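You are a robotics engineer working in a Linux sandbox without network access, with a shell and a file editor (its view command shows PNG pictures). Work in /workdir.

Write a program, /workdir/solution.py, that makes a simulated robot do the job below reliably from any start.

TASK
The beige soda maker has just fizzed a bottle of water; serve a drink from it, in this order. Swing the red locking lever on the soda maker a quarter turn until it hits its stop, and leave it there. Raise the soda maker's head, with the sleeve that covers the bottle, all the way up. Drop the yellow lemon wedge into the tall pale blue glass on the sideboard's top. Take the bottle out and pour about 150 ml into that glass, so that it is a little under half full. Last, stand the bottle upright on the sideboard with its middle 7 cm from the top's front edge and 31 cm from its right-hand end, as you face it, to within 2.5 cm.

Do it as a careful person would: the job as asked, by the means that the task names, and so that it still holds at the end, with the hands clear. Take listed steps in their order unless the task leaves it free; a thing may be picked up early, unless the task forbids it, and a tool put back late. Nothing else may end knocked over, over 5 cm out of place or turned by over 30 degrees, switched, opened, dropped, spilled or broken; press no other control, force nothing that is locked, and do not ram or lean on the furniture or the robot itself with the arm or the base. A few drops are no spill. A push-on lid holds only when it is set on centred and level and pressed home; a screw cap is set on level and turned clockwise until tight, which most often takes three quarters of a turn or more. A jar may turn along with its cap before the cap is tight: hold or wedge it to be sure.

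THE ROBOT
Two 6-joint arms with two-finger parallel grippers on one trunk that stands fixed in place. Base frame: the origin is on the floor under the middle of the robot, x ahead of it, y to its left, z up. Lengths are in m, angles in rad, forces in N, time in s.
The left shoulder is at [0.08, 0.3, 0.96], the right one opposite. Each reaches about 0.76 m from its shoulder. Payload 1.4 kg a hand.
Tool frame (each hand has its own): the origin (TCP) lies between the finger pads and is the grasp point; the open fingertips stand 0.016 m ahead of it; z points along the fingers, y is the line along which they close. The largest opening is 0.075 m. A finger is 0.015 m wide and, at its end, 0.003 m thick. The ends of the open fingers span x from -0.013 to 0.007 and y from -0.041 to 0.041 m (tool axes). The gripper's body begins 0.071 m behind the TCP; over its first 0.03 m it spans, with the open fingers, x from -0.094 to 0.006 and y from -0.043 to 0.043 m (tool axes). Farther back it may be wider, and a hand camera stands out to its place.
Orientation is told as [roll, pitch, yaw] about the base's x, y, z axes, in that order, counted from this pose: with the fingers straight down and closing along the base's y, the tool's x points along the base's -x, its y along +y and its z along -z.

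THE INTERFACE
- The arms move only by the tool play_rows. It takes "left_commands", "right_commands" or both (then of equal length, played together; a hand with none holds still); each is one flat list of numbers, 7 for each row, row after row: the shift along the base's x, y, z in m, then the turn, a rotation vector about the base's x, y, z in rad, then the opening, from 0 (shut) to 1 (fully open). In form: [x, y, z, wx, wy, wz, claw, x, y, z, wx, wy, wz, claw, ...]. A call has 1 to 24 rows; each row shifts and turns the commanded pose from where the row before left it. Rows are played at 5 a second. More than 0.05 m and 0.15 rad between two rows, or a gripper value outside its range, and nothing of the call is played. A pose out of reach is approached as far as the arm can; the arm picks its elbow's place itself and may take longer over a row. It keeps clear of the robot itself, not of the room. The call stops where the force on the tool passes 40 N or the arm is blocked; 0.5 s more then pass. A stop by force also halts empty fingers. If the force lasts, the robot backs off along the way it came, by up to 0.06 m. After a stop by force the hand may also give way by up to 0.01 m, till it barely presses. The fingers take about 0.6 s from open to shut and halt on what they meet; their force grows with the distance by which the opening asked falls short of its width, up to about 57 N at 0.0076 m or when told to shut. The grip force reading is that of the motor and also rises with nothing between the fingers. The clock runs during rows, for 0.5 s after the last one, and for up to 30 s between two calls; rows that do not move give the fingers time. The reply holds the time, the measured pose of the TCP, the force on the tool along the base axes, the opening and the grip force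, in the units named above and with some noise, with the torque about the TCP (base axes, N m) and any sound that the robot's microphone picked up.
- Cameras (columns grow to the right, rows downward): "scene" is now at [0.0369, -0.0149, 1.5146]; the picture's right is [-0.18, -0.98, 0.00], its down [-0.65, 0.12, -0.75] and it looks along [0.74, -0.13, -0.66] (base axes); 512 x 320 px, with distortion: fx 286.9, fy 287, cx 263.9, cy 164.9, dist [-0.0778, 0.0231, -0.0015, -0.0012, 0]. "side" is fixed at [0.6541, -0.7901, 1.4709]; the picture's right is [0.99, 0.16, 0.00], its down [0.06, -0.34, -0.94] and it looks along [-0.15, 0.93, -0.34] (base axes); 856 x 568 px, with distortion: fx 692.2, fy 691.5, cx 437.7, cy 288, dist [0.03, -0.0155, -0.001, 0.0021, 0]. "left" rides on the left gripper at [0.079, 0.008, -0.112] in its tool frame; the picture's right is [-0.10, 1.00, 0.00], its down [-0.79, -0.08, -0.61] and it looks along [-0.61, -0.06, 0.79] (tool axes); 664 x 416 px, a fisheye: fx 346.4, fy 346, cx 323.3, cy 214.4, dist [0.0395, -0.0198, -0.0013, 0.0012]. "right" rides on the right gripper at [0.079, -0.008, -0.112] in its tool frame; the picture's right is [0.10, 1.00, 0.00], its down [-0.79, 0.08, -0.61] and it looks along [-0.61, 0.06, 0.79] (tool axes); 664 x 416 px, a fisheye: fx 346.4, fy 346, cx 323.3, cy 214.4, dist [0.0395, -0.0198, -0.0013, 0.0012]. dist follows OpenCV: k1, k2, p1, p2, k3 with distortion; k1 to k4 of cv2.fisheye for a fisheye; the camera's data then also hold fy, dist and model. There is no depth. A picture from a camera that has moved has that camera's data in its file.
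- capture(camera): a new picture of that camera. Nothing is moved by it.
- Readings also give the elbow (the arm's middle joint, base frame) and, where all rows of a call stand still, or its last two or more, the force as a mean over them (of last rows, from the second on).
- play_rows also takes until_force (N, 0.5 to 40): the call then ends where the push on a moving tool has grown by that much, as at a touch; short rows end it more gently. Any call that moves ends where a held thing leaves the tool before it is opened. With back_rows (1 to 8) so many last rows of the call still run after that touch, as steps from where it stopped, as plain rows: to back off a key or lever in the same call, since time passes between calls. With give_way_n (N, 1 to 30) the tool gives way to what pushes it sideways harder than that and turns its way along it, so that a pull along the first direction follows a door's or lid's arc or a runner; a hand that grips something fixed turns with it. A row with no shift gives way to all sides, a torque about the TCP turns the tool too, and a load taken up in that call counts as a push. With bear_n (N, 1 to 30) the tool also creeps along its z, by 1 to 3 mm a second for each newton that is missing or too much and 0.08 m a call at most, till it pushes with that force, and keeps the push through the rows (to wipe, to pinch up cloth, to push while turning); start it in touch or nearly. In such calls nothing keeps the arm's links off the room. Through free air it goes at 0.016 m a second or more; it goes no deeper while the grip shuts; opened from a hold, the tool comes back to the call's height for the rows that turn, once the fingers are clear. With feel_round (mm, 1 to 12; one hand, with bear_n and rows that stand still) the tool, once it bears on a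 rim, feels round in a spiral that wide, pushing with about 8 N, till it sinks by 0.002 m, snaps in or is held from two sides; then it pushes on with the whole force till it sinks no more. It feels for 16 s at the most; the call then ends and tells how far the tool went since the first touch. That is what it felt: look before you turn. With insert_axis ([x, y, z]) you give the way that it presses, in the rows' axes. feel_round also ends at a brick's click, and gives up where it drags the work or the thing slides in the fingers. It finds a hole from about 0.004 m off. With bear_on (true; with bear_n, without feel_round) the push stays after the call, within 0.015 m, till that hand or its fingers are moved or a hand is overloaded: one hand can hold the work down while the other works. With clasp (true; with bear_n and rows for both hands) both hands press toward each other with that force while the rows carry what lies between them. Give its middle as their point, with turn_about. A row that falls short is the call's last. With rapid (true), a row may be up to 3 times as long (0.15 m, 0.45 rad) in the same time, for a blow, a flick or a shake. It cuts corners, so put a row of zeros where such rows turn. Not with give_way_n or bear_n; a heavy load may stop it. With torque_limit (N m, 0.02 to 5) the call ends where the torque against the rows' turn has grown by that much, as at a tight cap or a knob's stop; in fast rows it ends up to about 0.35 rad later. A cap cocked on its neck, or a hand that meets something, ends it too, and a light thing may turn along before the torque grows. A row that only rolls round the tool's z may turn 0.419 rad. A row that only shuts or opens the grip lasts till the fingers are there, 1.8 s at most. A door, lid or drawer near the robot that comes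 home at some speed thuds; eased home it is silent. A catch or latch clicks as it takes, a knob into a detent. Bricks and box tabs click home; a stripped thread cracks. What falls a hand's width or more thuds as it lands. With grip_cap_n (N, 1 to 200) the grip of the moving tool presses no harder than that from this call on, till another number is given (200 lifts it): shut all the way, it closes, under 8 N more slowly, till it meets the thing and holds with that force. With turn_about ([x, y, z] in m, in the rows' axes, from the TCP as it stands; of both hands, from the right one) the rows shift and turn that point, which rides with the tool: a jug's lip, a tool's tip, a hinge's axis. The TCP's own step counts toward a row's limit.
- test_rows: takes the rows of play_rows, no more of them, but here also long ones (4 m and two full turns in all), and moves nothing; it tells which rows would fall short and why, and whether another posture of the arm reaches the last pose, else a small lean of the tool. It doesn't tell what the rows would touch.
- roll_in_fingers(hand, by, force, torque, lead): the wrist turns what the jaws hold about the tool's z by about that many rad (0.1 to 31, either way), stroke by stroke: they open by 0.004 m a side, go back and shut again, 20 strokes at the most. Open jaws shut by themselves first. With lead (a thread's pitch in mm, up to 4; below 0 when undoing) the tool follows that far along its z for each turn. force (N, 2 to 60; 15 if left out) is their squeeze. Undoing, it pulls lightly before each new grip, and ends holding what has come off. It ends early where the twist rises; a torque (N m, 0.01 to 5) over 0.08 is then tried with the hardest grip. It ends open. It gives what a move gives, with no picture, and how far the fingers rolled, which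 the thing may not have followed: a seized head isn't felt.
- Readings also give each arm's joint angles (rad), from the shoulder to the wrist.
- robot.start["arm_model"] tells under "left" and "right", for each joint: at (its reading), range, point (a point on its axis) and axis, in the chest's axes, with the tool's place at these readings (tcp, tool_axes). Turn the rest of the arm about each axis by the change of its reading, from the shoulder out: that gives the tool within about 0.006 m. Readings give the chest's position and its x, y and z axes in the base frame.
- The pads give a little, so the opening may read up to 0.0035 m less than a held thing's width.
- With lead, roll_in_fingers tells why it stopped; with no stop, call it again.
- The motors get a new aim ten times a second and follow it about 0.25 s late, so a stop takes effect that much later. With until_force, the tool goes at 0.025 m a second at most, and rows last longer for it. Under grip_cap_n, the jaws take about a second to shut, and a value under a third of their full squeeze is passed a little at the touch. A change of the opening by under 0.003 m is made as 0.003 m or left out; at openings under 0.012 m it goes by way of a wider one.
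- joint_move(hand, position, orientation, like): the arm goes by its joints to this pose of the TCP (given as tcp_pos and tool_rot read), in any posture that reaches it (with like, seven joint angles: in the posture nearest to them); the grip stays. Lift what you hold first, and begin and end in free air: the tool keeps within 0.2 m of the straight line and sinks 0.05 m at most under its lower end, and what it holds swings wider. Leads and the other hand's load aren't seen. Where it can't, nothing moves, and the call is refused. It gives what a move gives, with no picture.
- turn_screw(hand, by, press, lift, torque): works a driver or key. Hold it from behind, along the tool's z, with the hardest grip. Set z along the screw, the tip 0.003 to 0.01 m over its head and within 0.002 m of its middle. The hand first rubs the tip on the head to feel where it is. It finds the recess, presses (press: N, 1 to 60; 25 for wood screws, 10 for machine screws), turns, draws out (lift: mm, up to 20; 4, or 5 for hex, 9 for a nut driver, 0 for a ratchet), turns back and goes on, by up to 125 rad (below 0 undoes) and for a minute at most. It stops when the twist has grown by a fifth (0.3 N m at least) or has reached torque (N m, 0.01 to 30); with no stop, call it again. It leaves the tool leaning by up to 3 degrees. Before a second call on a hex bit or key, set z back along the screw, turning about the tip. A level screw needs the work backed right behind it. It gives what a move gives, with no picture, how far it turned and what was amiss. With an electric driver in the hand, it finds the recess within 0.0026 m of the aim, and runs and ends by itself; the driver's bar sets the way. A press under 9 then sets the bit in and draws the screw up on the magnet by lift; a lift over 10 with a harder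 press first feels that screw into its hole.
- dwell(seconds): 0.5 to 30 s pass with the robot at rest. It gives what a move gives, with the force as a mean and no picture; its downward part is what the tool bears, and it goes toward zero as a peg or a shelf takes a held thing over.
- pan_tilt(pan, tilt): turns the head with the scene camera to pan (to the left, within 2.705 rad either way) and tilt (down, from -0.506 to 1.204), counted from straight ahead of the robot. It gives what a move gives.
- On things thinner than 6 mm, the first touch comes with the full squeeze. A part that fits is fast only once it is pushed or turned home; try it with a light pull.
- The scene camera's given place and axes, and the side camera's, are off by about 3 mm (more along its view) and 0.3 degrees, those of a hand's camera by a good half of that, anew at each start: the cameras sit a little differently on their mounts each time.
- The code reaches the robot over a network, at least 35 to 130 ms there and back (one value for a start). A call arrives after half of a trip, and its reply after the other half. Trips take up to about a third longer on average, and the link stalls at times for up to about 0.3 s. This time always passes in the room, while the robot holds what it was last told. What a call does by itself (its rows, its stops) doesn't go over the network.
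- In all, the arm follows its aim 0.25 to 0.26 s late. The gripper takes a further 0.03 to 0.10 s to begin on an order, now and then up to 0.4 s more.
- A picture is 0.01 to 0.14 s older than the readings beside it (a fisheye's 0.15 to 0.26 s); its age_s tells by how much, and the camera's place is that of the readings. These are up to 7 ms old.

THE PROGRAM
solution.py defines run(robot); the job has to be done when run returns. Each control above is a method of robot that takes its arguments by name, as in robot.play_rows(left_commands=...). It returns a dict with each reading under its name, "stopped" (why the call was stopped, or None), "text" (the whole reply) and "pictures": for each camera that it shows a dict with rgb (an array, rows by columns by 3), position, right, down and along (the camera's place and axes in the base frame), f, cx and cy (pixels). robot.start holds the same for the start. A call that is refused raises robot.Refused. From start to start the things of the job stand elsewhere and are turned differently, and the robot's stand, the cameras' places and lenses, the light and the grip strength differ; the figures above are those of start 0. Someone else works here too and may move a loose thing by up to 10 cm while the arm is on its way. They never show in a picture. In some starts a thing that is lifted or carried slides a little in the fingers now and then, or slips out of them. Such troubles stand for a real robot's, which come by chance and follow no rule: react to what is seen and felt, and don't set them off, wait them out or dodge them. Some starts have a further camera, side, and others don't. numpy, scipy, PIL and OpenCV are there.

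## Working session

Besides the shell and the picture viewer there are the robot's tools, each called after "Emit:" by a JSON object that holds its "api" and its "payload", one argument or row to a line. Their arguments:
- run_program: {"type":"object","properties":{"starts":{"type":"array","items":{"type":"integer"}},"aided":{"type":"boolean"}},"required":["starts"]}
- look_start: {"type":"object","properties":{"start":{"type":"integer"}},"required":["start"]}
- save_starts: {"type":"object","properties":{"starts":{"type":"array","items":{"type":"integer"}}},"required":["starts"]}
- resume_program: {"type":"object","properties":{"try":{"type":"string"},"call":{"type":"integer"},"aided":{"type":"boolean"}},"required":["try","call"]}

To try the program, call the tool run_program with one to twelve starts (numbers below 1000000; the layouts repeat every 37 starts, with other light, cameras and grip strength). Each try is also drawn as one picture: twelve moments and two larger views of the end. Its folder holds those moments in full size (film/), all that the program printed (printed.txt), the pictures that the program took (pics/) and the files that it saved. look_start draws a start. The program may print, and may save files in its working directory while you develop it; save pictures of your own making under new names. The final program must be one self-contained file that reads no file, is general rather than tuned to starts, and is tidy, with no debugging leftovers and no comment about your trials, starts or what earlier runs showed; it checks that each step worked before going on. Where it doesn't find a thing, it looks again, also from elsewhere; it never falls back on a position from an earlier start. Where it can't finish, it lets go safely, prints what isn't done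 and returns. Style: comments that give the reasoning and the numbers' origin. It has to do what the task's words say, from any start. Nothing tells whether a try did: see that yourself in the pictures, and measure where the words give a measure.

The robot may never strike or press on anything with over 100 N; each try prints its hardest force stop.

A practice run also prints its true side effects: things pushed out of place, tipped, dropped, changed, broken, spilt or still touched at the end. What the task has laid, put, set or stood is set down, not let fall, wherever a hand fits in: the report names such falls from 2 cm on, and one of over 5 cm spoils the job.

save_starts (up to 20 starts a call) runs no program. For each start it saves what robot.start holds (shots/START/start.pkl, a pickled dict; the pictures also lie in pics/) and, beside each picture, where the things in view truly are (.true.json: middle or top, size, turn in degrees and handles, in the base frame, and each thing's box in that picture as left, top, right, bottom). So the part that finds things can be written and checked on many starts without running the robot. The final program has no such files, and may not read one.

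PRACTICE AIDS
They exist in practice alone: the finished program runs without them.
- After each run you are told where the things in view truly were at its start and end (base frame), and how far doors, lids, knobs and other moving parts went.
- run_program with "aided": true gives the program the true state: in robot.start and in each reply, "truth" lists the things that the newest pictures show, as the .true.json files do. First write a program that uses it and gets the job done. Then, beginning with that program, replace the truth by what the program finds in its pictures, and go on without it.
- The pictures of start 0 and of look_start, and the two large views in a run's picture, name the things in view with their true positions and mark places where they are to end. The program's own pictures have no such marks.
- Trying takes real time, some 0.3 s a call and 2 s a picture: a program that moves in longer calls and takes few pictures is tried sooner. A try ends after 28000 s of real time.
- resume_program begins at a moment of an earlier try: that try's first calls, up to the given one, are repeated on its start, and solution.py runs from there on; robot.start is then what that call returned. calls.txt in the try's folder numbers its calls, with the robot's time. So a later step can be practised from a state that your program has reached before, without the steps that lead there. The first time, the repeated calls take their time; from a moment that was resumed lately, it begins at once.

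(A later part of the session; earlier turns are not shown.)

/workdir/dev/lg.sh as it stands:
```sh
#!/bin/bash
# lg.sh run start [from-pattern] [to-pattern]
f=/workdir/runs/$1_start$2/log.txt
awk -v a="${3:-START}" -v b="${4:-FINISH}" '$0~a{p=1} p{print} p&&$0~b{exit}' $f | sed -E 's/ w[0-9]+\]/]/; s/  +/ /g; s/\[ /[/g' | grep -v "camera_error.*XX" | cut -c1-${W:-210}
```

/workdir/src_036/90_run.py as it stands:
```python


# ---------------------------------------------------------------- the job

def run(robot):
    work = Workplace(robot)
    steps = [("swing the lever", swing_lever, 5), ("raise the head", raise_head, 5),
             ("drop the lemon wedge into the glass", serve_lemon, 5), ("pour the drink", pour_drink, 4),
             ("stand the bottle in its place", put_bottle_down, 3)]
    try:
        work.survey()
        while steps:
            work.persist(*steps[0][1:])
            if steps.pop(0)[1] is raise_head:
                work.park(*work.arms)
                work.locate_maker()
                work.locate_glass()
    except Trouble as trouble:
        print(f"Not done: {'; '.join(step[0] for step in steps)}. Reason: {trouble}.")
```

```bash
cd /workdir; W=170 bash dev/lg.sh 044 27 "BEGIN serve_lemon" | grep -v -E "camera_error|fit_moving|locate_|find_glass|trim" | head -90
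```

```text
[53 122s] BEGIN serve_lemon
[54 122s] find_lemon (array([519, 210, 0]), 88) true (array([517, 205, 867]), 89.0)
[54 122s] plan_pick l c0.32 room 48 spare 37 p [518 210 877] az -1 pitch -85 wyaw 0 roll -95 gap 0.054 width=0.014
[56 126s] learn l cap 22 moved [-1 0 -1] total [3 5 -9] [1.9 0.7 0.4] at [482 214 1020]
[56 126s] TROUBLE serve_lemon the left hand has no clear way | lever 89 pivot [755 112] lift 135 wedge [517 205 867] glass [552 -40 925] bottle [706 170 989]
[61 131s] BEGIN serve_lemon
[62 131s] find_lemon (array([519, 210, 0]), 88) true (array([517, 205, 867]), 89.0)
[62 131s] plan_pick l c0.34 room 48 spare 31 p [518 210 877] az -21 pitch -85 wyaw -0 roll 80 gap 0.054 width=0.014
[64 136s] learn l cap 27 moved [0 -1 0] total [3 4 -9] [2. 0.6 0.5] at [484 214 1021]
[64 136s] TROUBLE serve_lemon the left hand has no clear way | lever 89 pivot [755 112] lift 135 wedge [517 205 867] glass [552 -40 925] bottle [706 170 989]
[69 140s] BEGIN serve_lemon
[70 140s] find_lemon (array([519, 210, 0]), 88) true (array([517, 205, 867]), 89.0)
[70 140s] plan_pick l c0.44 room 40 spare 54 p [517 213 879] az -61 pitch -70 wyaw -15 roll 79 gap 0.054 width=0.014
[72 145s] learn l cap 32 moved [-1 0 2] total [2 4 -7] [1.8 1. 0.6] at [478 232 1022]
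[74 149s] find_lemon (array([517, 212, 0]), 84) true (array([517, 205, 867]), 89.0)
[76 150s] find_lemon (array([517, 212, 0]), 84) true (array([517, 205, 867]), 89.0)
[77 152s] touch_down at [0 0 0] miss [-2 0 -7]
[79 158s] set_gap 0.000 -> 0.0136 F 5.6 miss [1 0 -5]
[81 160s] plan_drop l c0.28 room 10 spare 74 p [548 -30 1024] az -34 pitch -30 wyaw -0 roll 0 gap 0.040 
[83 163s] learn l cap 35 moved [-3 6 2] total [0 9 -5] [3.6 0.6 0.7] at [479 21 1056]
[85 165s] learn l cap 36 moved [0 1 -2] total [1 9 -8] [3.3 0.2 1. ] at [515 -8 1033]
[89 170s] !! ['heard: thud']
[89 170s] set_gap 0.039 -> 0.0384 F 0.0 miss [-1 0 0]
[92 176s] END serve_lemon | lever 89 pivot [755 112] lift 135 wedge [542 -43 876] glass [552 -40 925] bottle [706 170 989]
[92 176s] BEGIN pour_drink
[92 176s] plan_take l c0.38 room 15 spare 69 p [703 178 1094] az -11 pitch 8 wyaw -0 roll -0 gap 0.075 
[94 181s] learn l cap 38 moved [5 -3 -1] total [8 5 -11] [1.5 1.4 1.3] at [632 188 1092]
[96 184s] learn l cap 39 moved [-1 0 -2] total [8 5 -13] [1.5 1.3 0.9] at [674 184 1092]
[98 188s] set_gap 0.000 -> 0.0352 F 50.2 miss [-1 0 -1]
[99 192s] !! ['stopped in row 15 (left hand): the held thing left the tool; the commanded pose is now the measured one']
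[99 192s] TROUBLE pour_drink the left hand was stopped: stopped in row 15 (left hand): the held thing left the tool; the commanded pose is now the measured one | lever 89
[100 193s] set_gap 0.040 -> 0.0400 F 0.2 miss [0 0 0]
[106 198s] find_again [602 203 860] | lever 89 pivot [755 112] lift 135 wedge [542 -43 876] glass [552 -40 925] bottle [580 191 978]
[106 198s] BEGIN pour_drink
[106 198s] plan_take r c0.39 room 73 spare 19 p [597 198 1080] az 43 pitch 8 wyaw 0 roll 0 gap 0.075 
[108 205s] learn r cap 44 moved [0 8 2] total [0 8 2] [-0.9 -1.7 -1.5] at [536 152 1078]
[111 208s] learn r cap 45 moved [2 0 -1] total [1 8 1] [-1. -1.8 -1.7] at [577 178 1079]
[113 211s] set_gap 0.000 -> 0.0344 F 50.3 miss [1 -2 -4]
[114 213s] plan_pour r c0.13 room 42 spare 41 p [493 67 1110] az 28 pitch 8 wyaw -17 roll -2 gap 0.035 hand=-1
[118 217s] sight_grip mouth [0 0 0] swivel 0.0 gap 0.0308 tilt 6
[120 219s] tilt_to 30.0 miss [-2 -1 1] [0.2 -1.1 -0. ] bottle 30
[121 220s] tilt_to 55.0 miss [-1 -2 0] [-0.2 -0.7 -0.4] bottle 54
[122 221s] tilt_to 71.3 miss [1 -2 4] [0.2 -1.3 -0.5] bottle 68
[123 221s] learn r cap 47 moved [-5 1 -2] total [-1 7 -2] [-2.8 -1.4 -2.2] at [530 -11 1054]
[124 221s] sight_grip mouth [0 0 0] swivel 0.0 gap 0.0304 tilt 68
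[125 223s] tilt_to 78.3 miss [-2 0 -1] [0.2 -0.9 0.1] bottle 75
[126 224s] tilt_to 83.3 miss [0 -1 0] [0.2 -1.4 -0.3] bottle 79
[127 224s] learn r cap 49 moved [-1 -1 2] total [-1 7 -1] [-2.7 -1.8 -2.3] at [538 -17 1037]
[127 224s] watch_glass None cap 49
[128 225s] tilt_to 84.8 miss [1 -1 2] [0.2 -1.4 -0.3] bottle 80
[129 225s] learn r cap 50 moved [2 -1 0] total [1 6 -2] [-2.5 -1.7 -2.2] at [540 -19 1034]
[129 225s] watch_glass None cap 50
[130 226s] tilt_to 86.3 miss [-1 0 2] [0.2 -1.4 -0.2] bottle 82
[131 226s] learn r cap 51 moved [1 -1 -2] total [2 5 -4] [-2.5 -1.1 -2.2] at [541 -19 1032]
[131 226s] watch_glass None cap 51
[132 227s] tilt_to 87.0 miss [0 -1 3] [-0.1 -1.9 -0.1] bottle 82
[133 227s] learn r cap 52 moved [0 1 0] total [1 6 -4] [-2.4 -1. -2.2] at [539 -17 1033]
[133 227s] watch_glass None cap 52
[134 228s] tilt_to 87.7 miss [0 -1 3] [0.1 -1.5 -0.2] bottle 83
[135 228s] learn r cap 53 moved [-1 0 0] total [0 6 -4] [-2.3 -0.9 -2.3] at [538 -17 1033]
[135 228s] watch_glass None cap 53
[136 230s] tilt_to 88.4 miss [0 0 3] [-0. -1.5 0.1] bottle 84
[137 230s] learn r cap 54 moved [2 0 0] total [2 6 -3] [-2.4 -1. -2.2] at [540 -19 1034]
[137 230s] watch_glass None cap 54
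[138 231s] tilt_to 89.1 miss [-1 0 1] [-0.1 -1.3 0.2] bottle 84
[139 231s] learn r cap 55 moved [1 0 -1] total [3 5 -4] [-2.5 -0.8 -2.3] at [541 -18 1034]
[139 231s] watch_glass None cap 55
[140 232s] tilt_to 89.8 miss [-1 -1 1] [-0.2 -1.4 -0.2] bottle 85
[141 232s] learn r cap 56 moved [0 -1 1] total [3 4 -3] [-2.1 -0.8 -2.5] at [540 -18 1037]
[141 232s] watch_glass None cap 56
[142 233s] tilt_to 90.5 miss [-1 1 2] [-0.2 -1.5 0.2] bottle 85
[143 233s] learn r cap 57 moved [0 2 -1] total [3 6 -4] [-2.5 -0.9 -2.2] at [541 -18 1034]
[143 233s] watch_glass None cap 57
[144 234s] tilt_to 91.2 miss [-1 -1 2] [-0.3 -1.5 0.1] bottle 87
[145 234s] learn r cap 58 moved [1 0 -1] total [4 6 -5] [-2.5 -0.6 -2.3] at [541 -17 1034]
[145 234s] watch_glass None cap 58
[146 235s] tilt_to 91.4 miss [-1 -1 1] [-0.5 -1.5 0. ] bottle 87
[147 235s] learn r cap 59 moved [-1 1 0] total [3 6 -5] [-2.5 -0.6 -2.3] at [539 -17 1037]
[147 235s] watch_glass None cap 59
[148 236s] tilt_to 91.4 miss [-1 -1 0] [-0.5 -1.3 0.1] bottle 87
[149 236s] learn r cap 60 moved [1 0 0] total [4 6 -5] [-2.4 -0.5 -2.4] at [541 -17 1037]
[149 236s] watch_glass None cap 60
[150 238s] tilt_to 91.4 miss [-1 -1 -1] [-0.6 -1.2 0. ] bottle 87
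[151 238s] learn r cap 61 moved [2 0 -1] total [5 6 -6] [-2.2 -0.1 -2.3] at [542 -18 1038]
[151 238s] watch_glass None cap 61
[152 239s] tilt_to 83.4 miss [-2 -1 -2] [-0.9 -1.2 0.2] bottle 79
[154 240s] learn r cap 62 moved [-5 1 3] total [-1 7 -2] [-2.5 -1.2 -2.5] at [535 -16 1041]
[154 240s] watch_glass None cap 62
[155 241s] tilt_to 91.1 miss [1 -1 -3] [-1. -0.8 -0.2] bottle 87
[156 241s] learn r cap 63 moved [-2 1 1] total [-2 8 -2] [-3. -1.7 -2.5] at [537 -16 1042]
```

```bash
cd /workdir && wc -l src/*.py && cat build.sh && cat src/90_run.py
```

```text
   235 src/10_geom.py
   270 src/20_vision.py
   113 src/25_things.py
   308 src/30_arm.py
   188 src/40_finding.py
   267 src/50_workplace.py
   190 src/60_maker.py
   216 src/70_lemon.py
   277 src/80_bottle.py
    64 src/90_run.py
  2128 total
#!/bin/bash
# build.sh extra.py : the program + development harness ; build.sh : the final program
cd /workdir
cat src/*.py > /tmp/final.py; cp /tmp/final.py dev/lib.py
cat /tmp/final.py "$@" > solution.py
python3 -m py_compile solution.py && echo built


# ---------------------------------------------------------------- the job

Step = collections.namedtuple("Step", "name is_done attempt goes vital", defaults=[True])
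STEPS = [Step("swing the lever to its stop", lambda work: work.maker.lever == QUARTER or work.maker.lift >= LOOSE,
              swing_lever, 8),
         Step("loosen the maker's head", lambda work: work.maker.lift >= LOOSE, squeeze_head, 4),
         Step("raise the maker's head", lambda work: work.maker.lift == HEAD_TRAVEL, lift_head, 4),
         Step("leave the lever at its stop", lambda work: work.maker.lever == QUARTER, swing_lever, 2, vital=False),
         Step("drop the lemon wedge into the glass", lambda work: work.lemon_served, serve_lemon, 7),
         Step("pour the drink", is_poured, pour_drink, 8),
         Step("stand the bottle in its place", is_in_place, put_bottle_in_place, 5)]


def steps_left(work):
    return [step for step in STEPS if work.maker is None or not step.is_done(work)]


def work_through(work):
    """Always go at the first step that isn't done. Only one that the others don't depend on may be given up."""
    goes, reason = collections.Counter(), "it didn't work"
    while steps := [step for step in steps_left(work) if step.vital or goes[step] < step.goes]:
        step, work.plan = steps[0], None
        if goes[step] == step.goes:
            raise Trouble(reason)
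        goes[step] += 1
        try:
            step.attempt(work)
            work.failed = []
        except Trouble as trouble:
            reason = str(trouble)
            work.failed += [work.plan] if work.plan else []
            with contextlib.suppress(Trouble):  # the next go, with what is known so far, may still work
                work.back_off()
                work.look_round()
            if work.bottle is not None and not work.bottle_is_inside():
                work.locate_bottle()  # if it stands nowhere, it is no use going on


def clear_hands(work):
    """Set down what a hand still holds, and take both hands away."""
    work.failed = []
    with contextlib.suppress(Trouble):
        if work.holder("wedge"):
            lay_lemon_down(work, work.pick)
        if arm := work.holder("bottle"):
            plan = plan_stand(work, arm, work.top.place(GOAL)) or plan_stand_aside(work, arm, for_other=False)
            if plan:
                stand_bottle(work, plan)
    with contextlib.suppress(Trouble):
        work.park(*work.arms)


def run(robot):
    work = Workplace(robot)
    try:
        work.survey()
        work_through(work)
    except Trouble as trouble:
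        print(f"Given up, because {trouble}.")
    clear_hands(work)
    for step in steps_left(work):
        print(f"Not done: {step.name}.")
```

```bash
cd /workdir && cat src/10_geom.py src/30_arm.py
```

```text
import collections
import contextlib
import functools
import itertools
import re

import cv2
import numpy as np
from scipy.ndimage import gaussian_filter, maximum_filter
from scipy.spatial import ConvexHull
from scipy.spatial.transform import Rotation


class Trouble(Exception):
    """A step that can't be done or didn't work."""


# ---------------------------------------------------------------- small geometry

UP = np.array([0.0, 0.0, 1.0])
deg = np.radians


def unit(v):
    return v / (np.linalg.norm(v, axis=-1, keepdims=True) + 1e-12)


def turn(v):
    return Rotation.from_rotvec(v).as_matrix()


def turn_of(R):
    return Rotation.from_matrix(R).as_rotvec()


def about(axis, angle):
    """Rotation about the x (0), y (1) or z (2) axis; the angle may be an array."""
    c, s = np.cos(angle), np.sin(angle)
    R = np.zeros(np.shape(angle) + (3, 3))
    i, j = (axis + 1) % 3, (axis + 2) % 3
    R[..., axis, axis], R[..., i, i], R[..., j, j], R[..., j, i], R[..., i, j] = 1, c, c, s, -s
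    return R


def heading(angle):
    return np.array([np.cos(angle), np.sin(angle), 0.0])


def level(v):
    """The level direction that v points in."""
    return unit(v * [1, 1, 0])


def azimuth(v):
    return np.arctan2(v[1], v[0])


def wrap(angle):
    return (angle + np.pi) % (2 * np.pi) - np.pi


FINGERS_DOWN = np.diag([-1.0, 1.0, -1.0])


def aim(yaw, pitch, roll=0.0):
    """Tool axes with the fingers along yaw, pitch above level; at roll 0 the camera hangs below."""
    return about(2, yaw) @ about(1, -np.pi / 2 - pitch) @ FINGERS_DOWN @ about(2, roll)


def between(a, b, step=0.01, angle=0.06):
    """Poses (place, axes) on the straight way from a to b, without a."""
    d, w = b[0] - a[0], turn_of(b[1] @ a[1].T)
    n = max(1, int(np.ceil(max(np.linalg.norm(d) / step, np.linalg.norm(w) / angle))))
    return [(a[0] + d * k / n, turn(w * k / n) @ a[1]) for k in range(1, n + 1)]


def along(poses, step=0.01, angle=0.06):
    return poses[:1] + [p for a, b in zip(poses, poses[1:]) for p in between(a, b, step, angle)]


# ---------------------------------------------------------------- the arms' kinematics and shape
# Lengths and ranges are those of robot.start["arm_model"], without its idle third joint.

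SIDE = {"left": 1.0, "right": -1.0}
UPPER_ARM, FOREARM, FOREARM_KINK, WRIST = 0.264, 0.2522, 0.240, 0.0741
REACH = UPPER_ARM + FOREARM  # from the shoulder to the knuckle, which is the wrist's first joint
WRIST_TO_TCP = np.array([0.0441, 0.0, 0.1662])
JOINT_LOW = np.array([-2.583, -1.536, 0.035, -1.536, 0.035, -2.059])
JOINT_HIGH = np.array([3.019, 2.059, 3.054, 1.536, 3.107, 2.059])
FULL_GAP = 0.075


def mount(side):
    return np.array([0.06, 0.3 * SIDE[side], 0.96])


def bearing(side, point):
    return azimuth(point - mount(side))


def stance_of(side, poses):
    """Each pose as the arm's swing, the knuckle's reach and height, and the wrist's pitch, yaw and roll."""
    P, R = np.array([p[0] for p in poses]), np.array([p[1] for p in poses])
    W = P - R @ WRIST_TO_TCP - mount(side)
    swing = np.arctan2(W[:, 1], W[:, 0])
    R = about(2, -swing) @ R
    x, z = R[:, :, 0], R[:, :, 2]
    tip = (np.arctan2(z[:, 0], z[:, 2]) + np.pi / 2) % (2 * np.pi) - np.pi / 2
    x0 = np.stack([np.cos(tip), 0 * tip, -np.sin(tip)], 1)
    return np.stack([swing, np.hypot(W[:, 0], W[:, 1]) - WRIST * np.sin(tip), W[:, 2] - WRIST * np.cos(tip), tip,
                     np.arcsin(np.clip(z[:, 1], -1, 1)),
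                     np.arctan2((x * np.cross(z, x0)).sum(1), (x * x0).sum(1))], 1)


def poses_of(side, stances):
    swing, r, h, tip, yaw, roll = np.transpose(stances)
    R = about(2, swing) @ about(1, tip) @ about(0, -yaw) @ about(2, roll)
    r, h = r + WRIST * np.sin(tip), h + WRIST * np.cos(tip)
    return list(zip(mount(side) + np.stack([r * np.cos(swing), r * np.sin(swing), h], 1) + R @ WRIST_TO_TCP, R))


def span_of(stances):
    """The knuckle's distance from the shoulder, which lies 0.02 m off the axis of the swing."""
    return np.hypot(stances[:, 1] - 0.02, stances[:, 2])


def stretched(stances, span):
    """The stances with the knuckle that far from the shoulder."""
    result = stances.copy()
    result[:, 1:3] = [0.02, 0] + (stances[:, 1:3] - [0.02, 0]) * (span / span_of(stances))[:, None]
    return result


def joints_for(side, poses):
    """Joint angles (elbow up) for each pose, and the spare reach in m (below 0: out of reach)."""
    s, (swing, r, h, tip, yaw, roll) = SIDE[side], stance_of(side, poses).T
    span = np.hypot(r - 0.02, h)
    bend = np.arccos(np.clip((span ** 2 - UPPER_ARM ** 2 - FOREARM ** 2) / (2 * UPPER_ARM * FOREARM), -1, 1))
    lean = np.arctan2(r - 0.02, h) - np.arctan2(FOREARM * np.sin(bend), UPPER_ARM + FOREARM * np.cos(bend))
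    Q = np.stack([-s * swing, lean, bend + FOREARM_KINK, tip - lean - bend - FOREARM_KINK,
                  np.pi / 2 + s * yaw, -s * roll], 1)
    # A radian short of a joint's end counts like 0.1 m of reach.
    spare = np.minimum(REACH - span, 0.1 * np.minimum(Q - JOINT_LOW, JOINT_HIGH - Q).min(1))
    return Q, spare


def links_at(side, Q):
    """The TCP's places and axes for rows of joint angles, and balls that fill the arm up to the wrist."""
    s, Q = SIDE[side], np.atleast_2d(Q)
    swing = about(2, -s * Q[:, 0])

    def ray_at(angle):
        return (swing @ np.stack([np.sin(angle), 0 * angle, np.cos(angle)], 1)[..., None])[..., 0]

    tip = Q[:, 1] + Q[:, 2] + Q[:, 3]
    shoulder = mount(side) + 0.02 * swing[:, :, 0]
    elbow = shoulder + UPPER_ARM * ray_at(Q[:, 1])
    knuckle = elbow + FOREARM * ray_at(Q[:, 1] + Q[:, 2] - FOREARM_KINK)
    wrist = knuckle + WRIST * ray_at(tip)
    R = swing @ about(1, tip) @ about(0, -s * (Q[:, 4] - np.pi / 2)) @ about(2, -s * Q[:, 5])
    heel, outward = elbow + 0.06 * ray_at(Q[:, 1] + Q[:, 2] - np.pi / 2), ray_at(tip - np.pi / 2)
    balls = [shoulder + (elbow - shoulder) * t for t in (0.35, 0.55, 0.75, 1.0)]
    balls += [heel + (knuckle - heel) * t for t in np.linspace(0, 1, 7)]
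    balls += [(knuckle + wrist) / 2, wrist + 0.045 * outward, wrist + 0.07 * outward]
    return wrist + R @ WRIST_TO_TCP, R, np.stack(balls, 1)


# Radii of those balls, measured in pictures: upper arm, elbow, forearm, wrist and its motor.
LINK_RADII = np.array([0.04] * 3 + [0.055] + [0.04] * 7 + [0.038, 0.04, 0.04])
# Sections of a finger, measured likewise: z, x from, x to, thickness. It is a tapering plate.
FINGER = np.array([[0.016, -0.009, 0.006, 0.003], [-0.012, -0.028, 0.008, 0.007],
                   [-0.055, -0.060, 0.011, 0.024], [-0.080, -0.075, 0.011, 0.024]])
# Its outline in the hand's camera: out along the inner face, round the tip, and back along the outer face.
FINGER_OUTLINE = np.array([[-39.5, 0.6, -30], [-7.5, 0.6, 16.7], [5.4, 0.6, 16.7], [5.4, 3.3, 16.7],
                           [7, 7.3, -13], [9, 18.2, -45]]) / 1000


def finger_points(gap, sign, depths=FINGER[:, 0], across=2):
    cut = [[np.interp(-z, -FINGER[:, 0], FINGER[:, k]) for k in (1, 2, 3)] for z in depths]
    return np.array([[x, sign * y, z] for z, (x0, x1, thick) in zip(depths, cut)
                     for x in np.linspace(x0, x1, across) for y in (gap / 2, gap / 2 + thick)])


def inside_finger(local):
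    """How far points of the tool frame lie within the fingers' outline, seen along the line of closing."""
    x, z = local[..., 0], local[..., 2]
    x0, x1 = (np.interp(-z, -FINGER[:, 0], FINGER[:, k]) for k in (1, 2))
    return np.minimum(np.minimum(0.83 * (x - x0), x1 - x), FINGER[0, 0] - z)  # that edge slants by 34 degrees


@functools.lru_cache(None)
def hand_balls(side, gap):
    """Balls (x, y, z, radius in the tool frame) that fill a hand: fingers, body, motor and camera."""
    depths = [0.016, 0.004, -0.012, -0.026, -0.04, -0.055, -0.07]
    balls = [[*p, 0.001] for sign in (1, -1) for p in finger_points(gap, sign, depths, 3)]
    balls += [[x, y, -0.086, 0.016] for x in (-0.079, -0.056, -0.032, -0.009) for y in (-0.028, 0, 0.028)]
    balls += [[-0.044, 0, z, 0.036] for z in (-0.115, -0.145, -0.175)]
    balls += [[x, 0.005 * SIDE[side], -0.122, 0.009] for x in (0.0, 0.017, 0.034, 0.051, 0.068)]
    return np.array(balls + [[0.086, 0.008 * SIDE[side], -0.12, 0.021]])


# ---------------------------------------------------------------- what is in the way

def block(middle, yaw, half_a, half_b, low, high, corner=0.0):
    """An upright box with rounded upright edges, as a row of numbers."""
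    return [middle[0], middle[1], yaw, half_a, half_b, low, high, corner]


def post(middle, radius, low, high):
    return block(middle, 0.0, radius, radius, low, high, radius)


def distance_to(blocks, P):
    """Signed distance from each point to the nearest block."""
    x, y, yaw, half_a, half_b, low, high, corner = np.asarray(blocks).T
    dx, dy = P[..., 0, None] - x, P[..., 1, None] - y
    a = np.abs(dx * np.cos(yaw) + dy * np.sin(yaw)) - half_a + corner
    b = np.abs(dy * np.cos(yaw) - dx * np.sin(yaw)) - half_b + corner
    flat = np.hypot(np.maximum(a, 0), np.maximum(b, 0)) + np.minimum(np.maximum(a, b), 0) - corner
    tall = np.maximum(low - P[..., 2, None], P[..., 2, None] - high)
    return (np.hypot(np.maximum(flat, 0), np.maximum(tall, 0)) + np.minimum(np.maximum(flat, tall), 0)).min(-1)


def gaps_to(blocks, poses, balls):
    """For each pose, the least gap between the blocks and balls that ride with the tool."""
    centres = np.array([p + balls[:, :3] @ R.T for p, R in poses])
    return (distance_to(blocks, centres) - balls[:, 3]).min(1)


def clearance(side, poses, balls, blocks):
    """The same for the whole arm. Its links count 0.01 m thicker, since no camera checks where they are."""
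    links = links_at(side, joints_for(side, poses)[0])[2]
    return np.minimum(gaps_to(blocks, poses, balls), (distance_to(blocks, links) - LINK_RADII - 0.01).min(1))


# ---------------------------------------------------------------- one arm

# The joints act like springs with dry friction. Both were measured against the robot's readings.
STIFFNESS = np.array([80.0, 80.0, 80.0, 16.0, 10.0, 10.0])       # N m per rad
FRICTION = np.array([6.0, 12.5, 7.0, 6.5, 4.5, 4.5]) / 1000      # rad by which a joint stops short
PLAY = 0.003                                                     # of the first, this much doesn't show in its reading
STILL = [0.0] * 6
HAND_CAMERA_ERROR = np.repeat([0.0015, deg(0.17)], 3)            # as the robot's description gives it


def span_table(extra):
    """Spans as read, and as they truly are less the extra by which the bent arm is longer than it reads.

    The extra stems from the elbow's angle, which does ever less as the arm gets straight. The table ends
    where the true span grows no more. The curve was fitted to pictures taken while stretching."""
    bend = np.linspace(3.1, 0.15, 200)
    slope = REACH / 2 * np.sin(bend / 2)
    true = REACH * np.cos((bend - extra * slope / (slope ** 2 + 0.0124 ** 2)) / 2)
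    end = np.argmax(np.diff(true, append=0) < 0) + 1
    return REACH * np.cos(bend[:end] / 2), true[:end] - extra


class Arm:
    """Moves one hand. Poses are true ones: the motors' readings, put right by what the camera found."""

    def __init__(self, robot, readings, side):
        self.robot, self.readings, self.side = robot, readings, side
        self.error = np.zeros(6)                         # from the stance as read to the true one
        self.spans = span_table(0.0)
        self.opening = min(1.0, self.gap() / FULL_GAP)
        self.holds = None                                # the name of what the hand carries
        self.load = np.zeros((0, 4))                     # balls that fill it
        self.push = np.zeros(3)                          # the force that the hand is meant to exert
        self.push_at = np.zeros(3)                       # where it acts, in the tool frame
        self.heard = ""
        self.camera = Fit(np.zeros(6))                   # how far the camera is off on its mount
        self.start_afresh()
        self.in_tool_frame(robot.start["pictures"][side])

    def start_afresh(self):
        """After a stop, the robot goes on from where the hand is."""
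        self.slack = np.zeros(6)                         # the way each joint last went, -1 to 1
        self.told = self.raw()                           # the pose that the robot last was told
        self.goal = self.told                            # the pose that it is meant to read
        self.lead = (np.zeros(3), np.eye(3))             # what trim() found it has to be told on top
        if self.holds != "bottle":
            self.push = np.zeros(3)

    def value(self, name):
        return self.readings[f"{self.side}_{name}"]

    def gap(self):
        return float(self.value("finger_gap"))

    def raw(self):
        R = Rotation.from_euler("xyz", self.value("tool_rot")).as_matrix() @ FINGERS_DOWN
        return np.array(self.value("tcp_pos"), float), R

    def read(self):
        (p, R), play = self.raw(), about(2, SIDE[self.side] * PLAY * self.slack[0])
        return mount(self.side) + play @ (p - mount(self.side)), play @ R

    def unerring(self, pose):
        """The true stance at a pose as read, but for the error."""
        stances = stance_of(self.side, [pose])
        return stretched(stances, np.interp(span_of(stances), *self.spans))

    def true(self, pose):
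        return poses_of(self.side, self.unerring(pose) + self.error)[0]

    def pose(self):
        return self.true(self.read())

    def meant(self):
        return self.true(self.goal)

    def as_read(self, poses):
        stances = stance_of(self.side, poses) - self.error
        return poses_of(self.side, stretched(stances, np.interp(span_of(stances), *self.spans[::-1])))

    def spare(self, poses):
        """The reach that is left at each pose."""
        span = span_of(stance_of(self.side, poses) - self.error)
        return np.minimum(self.spans[1][-1] - span, joints_for(self.side, self.as_read(poses))[1])

    def balls(self, gap):
        return np.vstack([hand_balls(self.side, round(gap, 3)), self.load])

    def hide_in(self, view):
        """Mask this arm in a picture from another camera; 0.015 m more covers the readings' error."""
        p, R = self.pose()
        links, balls = links_at(self.side, joints_for(self.side, [(p, R)])[0])[2][0], self.balls(self.gap())
        for centre, radius in zip(np.vstack([links, p + balls[:, :3] @ R.T]), np.r_[LINK_RADII, balls[:, 3]]):
            depth = (centre - view.eye) @ view.axes[2]
            if depth > 0.1:
                u, v = view.pixel(centre)
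                cv2.circle(view.hidden, (int(u), int(v)), int((radius + 0.015) * view.f / depth), 1, -1)

    def rows_for(self, q):
        """Rows that bring the joints to q, against their friction and with the push."""
        P, R, _ = links_at(self.side, q + np.vstack([np.zeros(6), 1e-4 * np.eye(6)]))
        spot = P + R @ self.push_at
        torque = (spot[1:] - spot[0]) @ self.push / 1e-4
        q = q + FRICTION * self.slack + torque / STIFFNESS
        (p,), (R,), _ = links_at(self.side, q)
        rows = []
        for p, R in between(self.told, (p + self.lead[0], self.lead[1] @ R), 0.048, 0.145):
            rows.append([*(p - self.told[0]), *turn_of(R @ self.told[1].T)])
            self.told = (p, R)
        return rows

    def rows_through(self, poses, speed, push=None):
        """Rows through the poses at that speed (m/s), while the push changes to the one given."""
        step, angle = speed / 5, min(0.13, speed * 1.2)
        fine = along([self.goal] + self.as_read(poses), min(step / 5, 0.002), angle / 5)
        # Near full stretch the true hand strays from its readings unless the elbow goes slowly.
        bend = np.maximum(joints_for(self.side, fine)[0][:, 2] - FOREARM_KINK, 0.25)
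        cost = np.cumsum([0] + [max(np.linalg.norm(b[0] - a[0]) / step, np.linalg.norm(turn_of(b[1] @ a[1].T)) / angle,
                                    elbow / 0.11) for a, b, elbow in zip(fine, fine[1:], np.abs(np.diff(np.log(bend))))])
        push = self.push if push is None else np.asarray(push, float)
        count = max(1, int(np.ceil(max(cost[-1], np.linalg.norm(push - self.push) / 4))))  # 4 N fill a row
        picks = [np.abs(cost - c).argmin() for c in np.linspace(0, cost[-1], count + 1)[:-1]] + [-1]
        Q, rows = joints_for(self.side, [fine[k] for k in picks])[0], []
        for before, q, self.push in zip(Q, Q[1:], np.linspace(self.push, push, count + 1)[1:]):
            self.slack = np.clip(self.slack + (q - before) / 0.0015, -1, 1)
            rows += self.rows_for(q)
        self.goal = fine[-1]
        return rows

    def play(self, rows, **options):
        """Play rows of (shift, turn), and collect what was heard."""
        for first in range(0, len(rows), 24):
            flat = [float(v) for row in rows[first:first + 24] for v in (*row, self.opening)]
            reply = self.robot.play_rows(**{f"{self.side}_commands": flat}, **options)
            self.readings.update(reply)
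            self.heard += "".join(line for line in reply["text"].splitlines() if line.startswith("heard"))
            short = max(map(float, re.findall(r"short by ([\d.]+) m", reply["text"])), default=0)
            if reply["stopped"] or short > 0.006:
                self.start_afresh()
                raise Trouble(f"the {self.side} hand was stopped: {reply['stopped'] or 'out of reach'}")

    def follow(self, poses, speed=0.1, rest=0, push=None):
        self.play(self.rows_through(poses, speed, push) + [STILL] * rest)

    def hop(self):
        """Go to the pose last worked out by a joint move, which a sagging load can't stop as it stops rows."""
        p, R = self.told
        angles = Rotation.from_matrix(R @ FINGERS_DOWN).as_euler("xyz")
        try:
            self.readings.update(self.robot.joint_move(hand=self.side, position=p.tolist(), orientation=angles.tolist(),
                                                       like=list(self.value("joint angles"))))
        except self.robot.Refused as refusal:
            raise Trouble(f"the {self.side} arm can't go there: {refusal}") from None
        if self.readings["stopped"]:
            raise Trouble(f"the {self.side} hand was stopped with its load: {self.readings['stopped']}")

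    def carry(self, poses, push=None):
        """Go through the poses with a load, in hops so short that it neither sloshes nor swings wide."""
        for pose in along([self.meant()] + poses, 0.08, 0.45)[1:]:
            self.rows_through([pose], 0.1, push)
            self.hop()

    def miss(self):
        """Shift and turn from where the hand reads to where it is meant to."""
        p, R = self.read()
        return self.goal[0] - p, turn_of(self.goal[1] @ R.T)

    def trim(self, within=0.0015, times=3):
        """In free air, make up what the hand still misses its goal by."""
        for _ in range(times):
            d, w = self.miss()
            if np.linalg.norm(d) < within and np.linalg.norm(w) < 12 * within:
                return
            q, now = joints_for(self.side, [self.goal, self.read()])[0]
            self.slack = np.where(np.abs(q - now) > 0.002, np.sign(q - now), self.slack)
            share = min(0.85, 0.02 / np.linalg.norm(d))
            if self.holds != "bottle" and np.linalg.norm(self.lead[0] + share * d) > 0.011:  # friction takes 0.008 m
                raise Trouble(f"something holds the {self.side} hand back")
            self.lead = (self.lead[0] + share * d, turn(share * w) @ self.lead[1])
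            rows = self.rows_for(q)
            self.hop() if self.holds == "bottle" else self.play(rows)

    def set_gap(self, gap, **options):
        self.opening = float(np.clip(gap / FULL_GAP, 0, 1))
        self.play([STILL] * 3, **options)

    def has_lost_it(self):
        """Fingers that shut on nothing read under 0.003 m, and the thinnest thing held is 0.012 m wide."""
        return self.holds is not None and self.gap() < 0.007

    def let_go(self, gap):
        self.holds, self.load = None, self.load[:0]
        self.set_gap(gap, grip_cap_n=200)

    def in_tool_frame(self, picture):
        """The view from this hand, its fingers masked. The open fingers' clearest outline tells how the camera sits."""
        view, (p, R) = View(picture), self.raw()
        view.correct((view.eye - p) @ R - view.eye, R.T)
        if self.gap() > 0.05:
            corners = FINGER_OUTLINE + [0, self.gap() / 2, 0]
            edges = {f"clear edge {k} {sign}": np.linspace(*corners[k:k + 2], 3) * [1, sign, 1]
                     for k in range(len(corners) - 1) for sign in (1, -1)}
            fit = settle(view, lambda x: as_seen(edges, view.eye, x), self.camera.x, np.zeros(6), HAND_CAMERA_ERROR,
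                         (5, 3, 1.8, 1.1))
            if fit.score > max(self.camera.score, 0.8):
                self.camera = fit
        view.correct(self.camera.x[:3], turn(self.camera.x[3:]))
        body = rounded_box((-0.094, 0.008), (-0.043, 0.043), (-0.16, -0.066))
        for solid in (finger_points(self.gap(), 1), finger_points(self.gap(), -1), body):
            view.hidden |= view.cover(solid, 6)
        return view

    def look(self):
        """A picture from this hand, which has to be at rest."""
        reply = self.robot.capture(camera=self.side)
        self.readings.update(reply)
        view, (p, R) = self.in_tool_frame(reply["pictures"][self.side]), self.pose()
        view.correct(p + R @ view.eye - view.eye, R)
        return view

    def learn(self, view, x):
        """Take over that the camera of this view was off by the shift x[:3] and the turn x[3:6]."""
        (p, R), twist = self.pose(), turn(x[3:6])
        found, read = stance_of(self.side, [(view.eye + x[:3] + twist @ (p - view.eye), twist @ R), self.read()])[:, None]
        if span_of(read)[0] < REACH - 0.025:
            self.spans = span_table((span_of(found) - span_of(read))[0])
        self.error = (found - self.unerring(self.read()))[0]
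        view.correct(x[:3], twist)


# ---------------------------------------------------------------- choosing how to move

def backed(pose, by, rise=0.0):
    """The pose drawn back along the fingers, but at no less than that slope."""
    return pose[0] - by * np.minimum(pose[1][:, 2], [1, 1, -rise]), pose[1]


class Plan:
    """One way of doing a move: a hand, its opening, its poses, and a cost for being awkward."""

    def __init__(self, arm, gap, poses, cost=0.0, **details):
        self.arm, self.gap, self.poses, self.cost = arm, gap, poses, cost
        self.rise = 0.0  # the least slope at which the hand comes down to its first pose
        self.__dict__.update(details)

    def backed(self, by, k=0):
        return backed(self.poses[k], by, self.rise)

    def gaps(self, blocks, poses=None):
        return clearance(self.arm.side, poses or self.poses, self.arm.balls(self.gap), blocks)

    def way_in(self, blocks, k=0):
        """The clearance on the way to a pose. It counts for less far from it, where the hand goes less exactly."""
        by = np.array([0, 0.015, 0.03, 0.06, 0.1])
        return (self.gaps(blocks, [self.backed(d, k) for d in by]) / np.minimum(1 + by / 0.04, 2)).min()


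def best_plan(plans, room, wanted=0.005, least_spare=0.007):
    """The cheapest plan that is in reach and touches nothing, or None.

    room(plan) is its least clearance. A plan costs the more the less of that, and of spare reach, it has."""
    for arm in {plan.arm for plan in plans}:
        own = [plan for plan in plans if plan.arm is arm]
        spare = arm.spare([pose for plan in own for pose in plan.poses])
        for plan, plan.spare in zip(own, np.minimum.reduceat(spare, np.cumsum([0] + [len(p.poses) for p in own[:-1]]))):
            plan.cost += np.exp(-max(plan.spare, 0) / 0.012)
    best = None
    for plan in sorted((plan for plan in plans if plan.spare > least_spare), key=lambda plan: plan.cost):
        if best and plan.cost >= best.cost - 0.01:
            break
        plan.room = room(plan)
        plan.cost += np.exp(-max(plan.room, 0) / wanted)
        if plan.room > 0 and (not best or plan.cost < best.cost):
            best = plan
    return best


def find_way(arm, start, goal, gap, blocks, costs=lambda poses: 0.0):
    """Poses from start to goal, or None. Where the direct way isn't clear, the arm draws in or rises for it."""
    a, b = stance_of(arm.side, [start, goal])
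    plans = []
    for inward, up, share in itertools.product((0, 0.03, 0.06, 0.1, 0.15, 0.22), (0, 0.04, 0.09, 0.16), (0.5, 0.25, 0)):
        if inward or up or share == 0.5:
            vias = [a + (b - a) * t + [0, -inward, up, 0, 0, 0] for t in (share, 1 - share)]
            stances = np.concatenate([[a]] + [np.linspace(c, d, 9)[1:] for c, d in zip([a] + vias, vias + [b])])
            poses = poses_of(arm.side, stances)
            steps = np.linalg.norm(np.diff([p for p, _ in poses], axis=0), axis=1)
            plans.append(Plan(arm, gap, poses, 0.8 * steps.sum() + costs(poses), gone=np.r_[0, np.cumsum(steps)]))

    def room(plan):
        # The ends are given, however tight they are, so that clearance counts for less near them.
        gaps, from_end = plan.gaps(blocks), np.minimum(plan.gone, plan.gone[-1] - plan.gone)
        lack = np.maximum(0.03 - np.where(plan.gone < plan.gone[-1] / 2, gaps[0], gaps[-1]), 0)
        return (gaps + lack * np.maximum(1 - from_end / 0.08, 0)).min() - 0.008

    best = best_plan(plans, room, 0.015, min(0.004, arm.spare([start])[0] - 0.002))
    return best and best.poses[1:]


def thinned(start, poses, step=0.075, angle=0.42):
    """Few of these poses, the last among them, yet so many that they lie within a hop of each other."""
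    kept = [start]
    for pose, after in zip(poses, poses[1:]):
        if len(between(kept[-1], after, step, angle)) > 1:
            kept.append(pose)
    return kept[1:] + poses[-1:]
```

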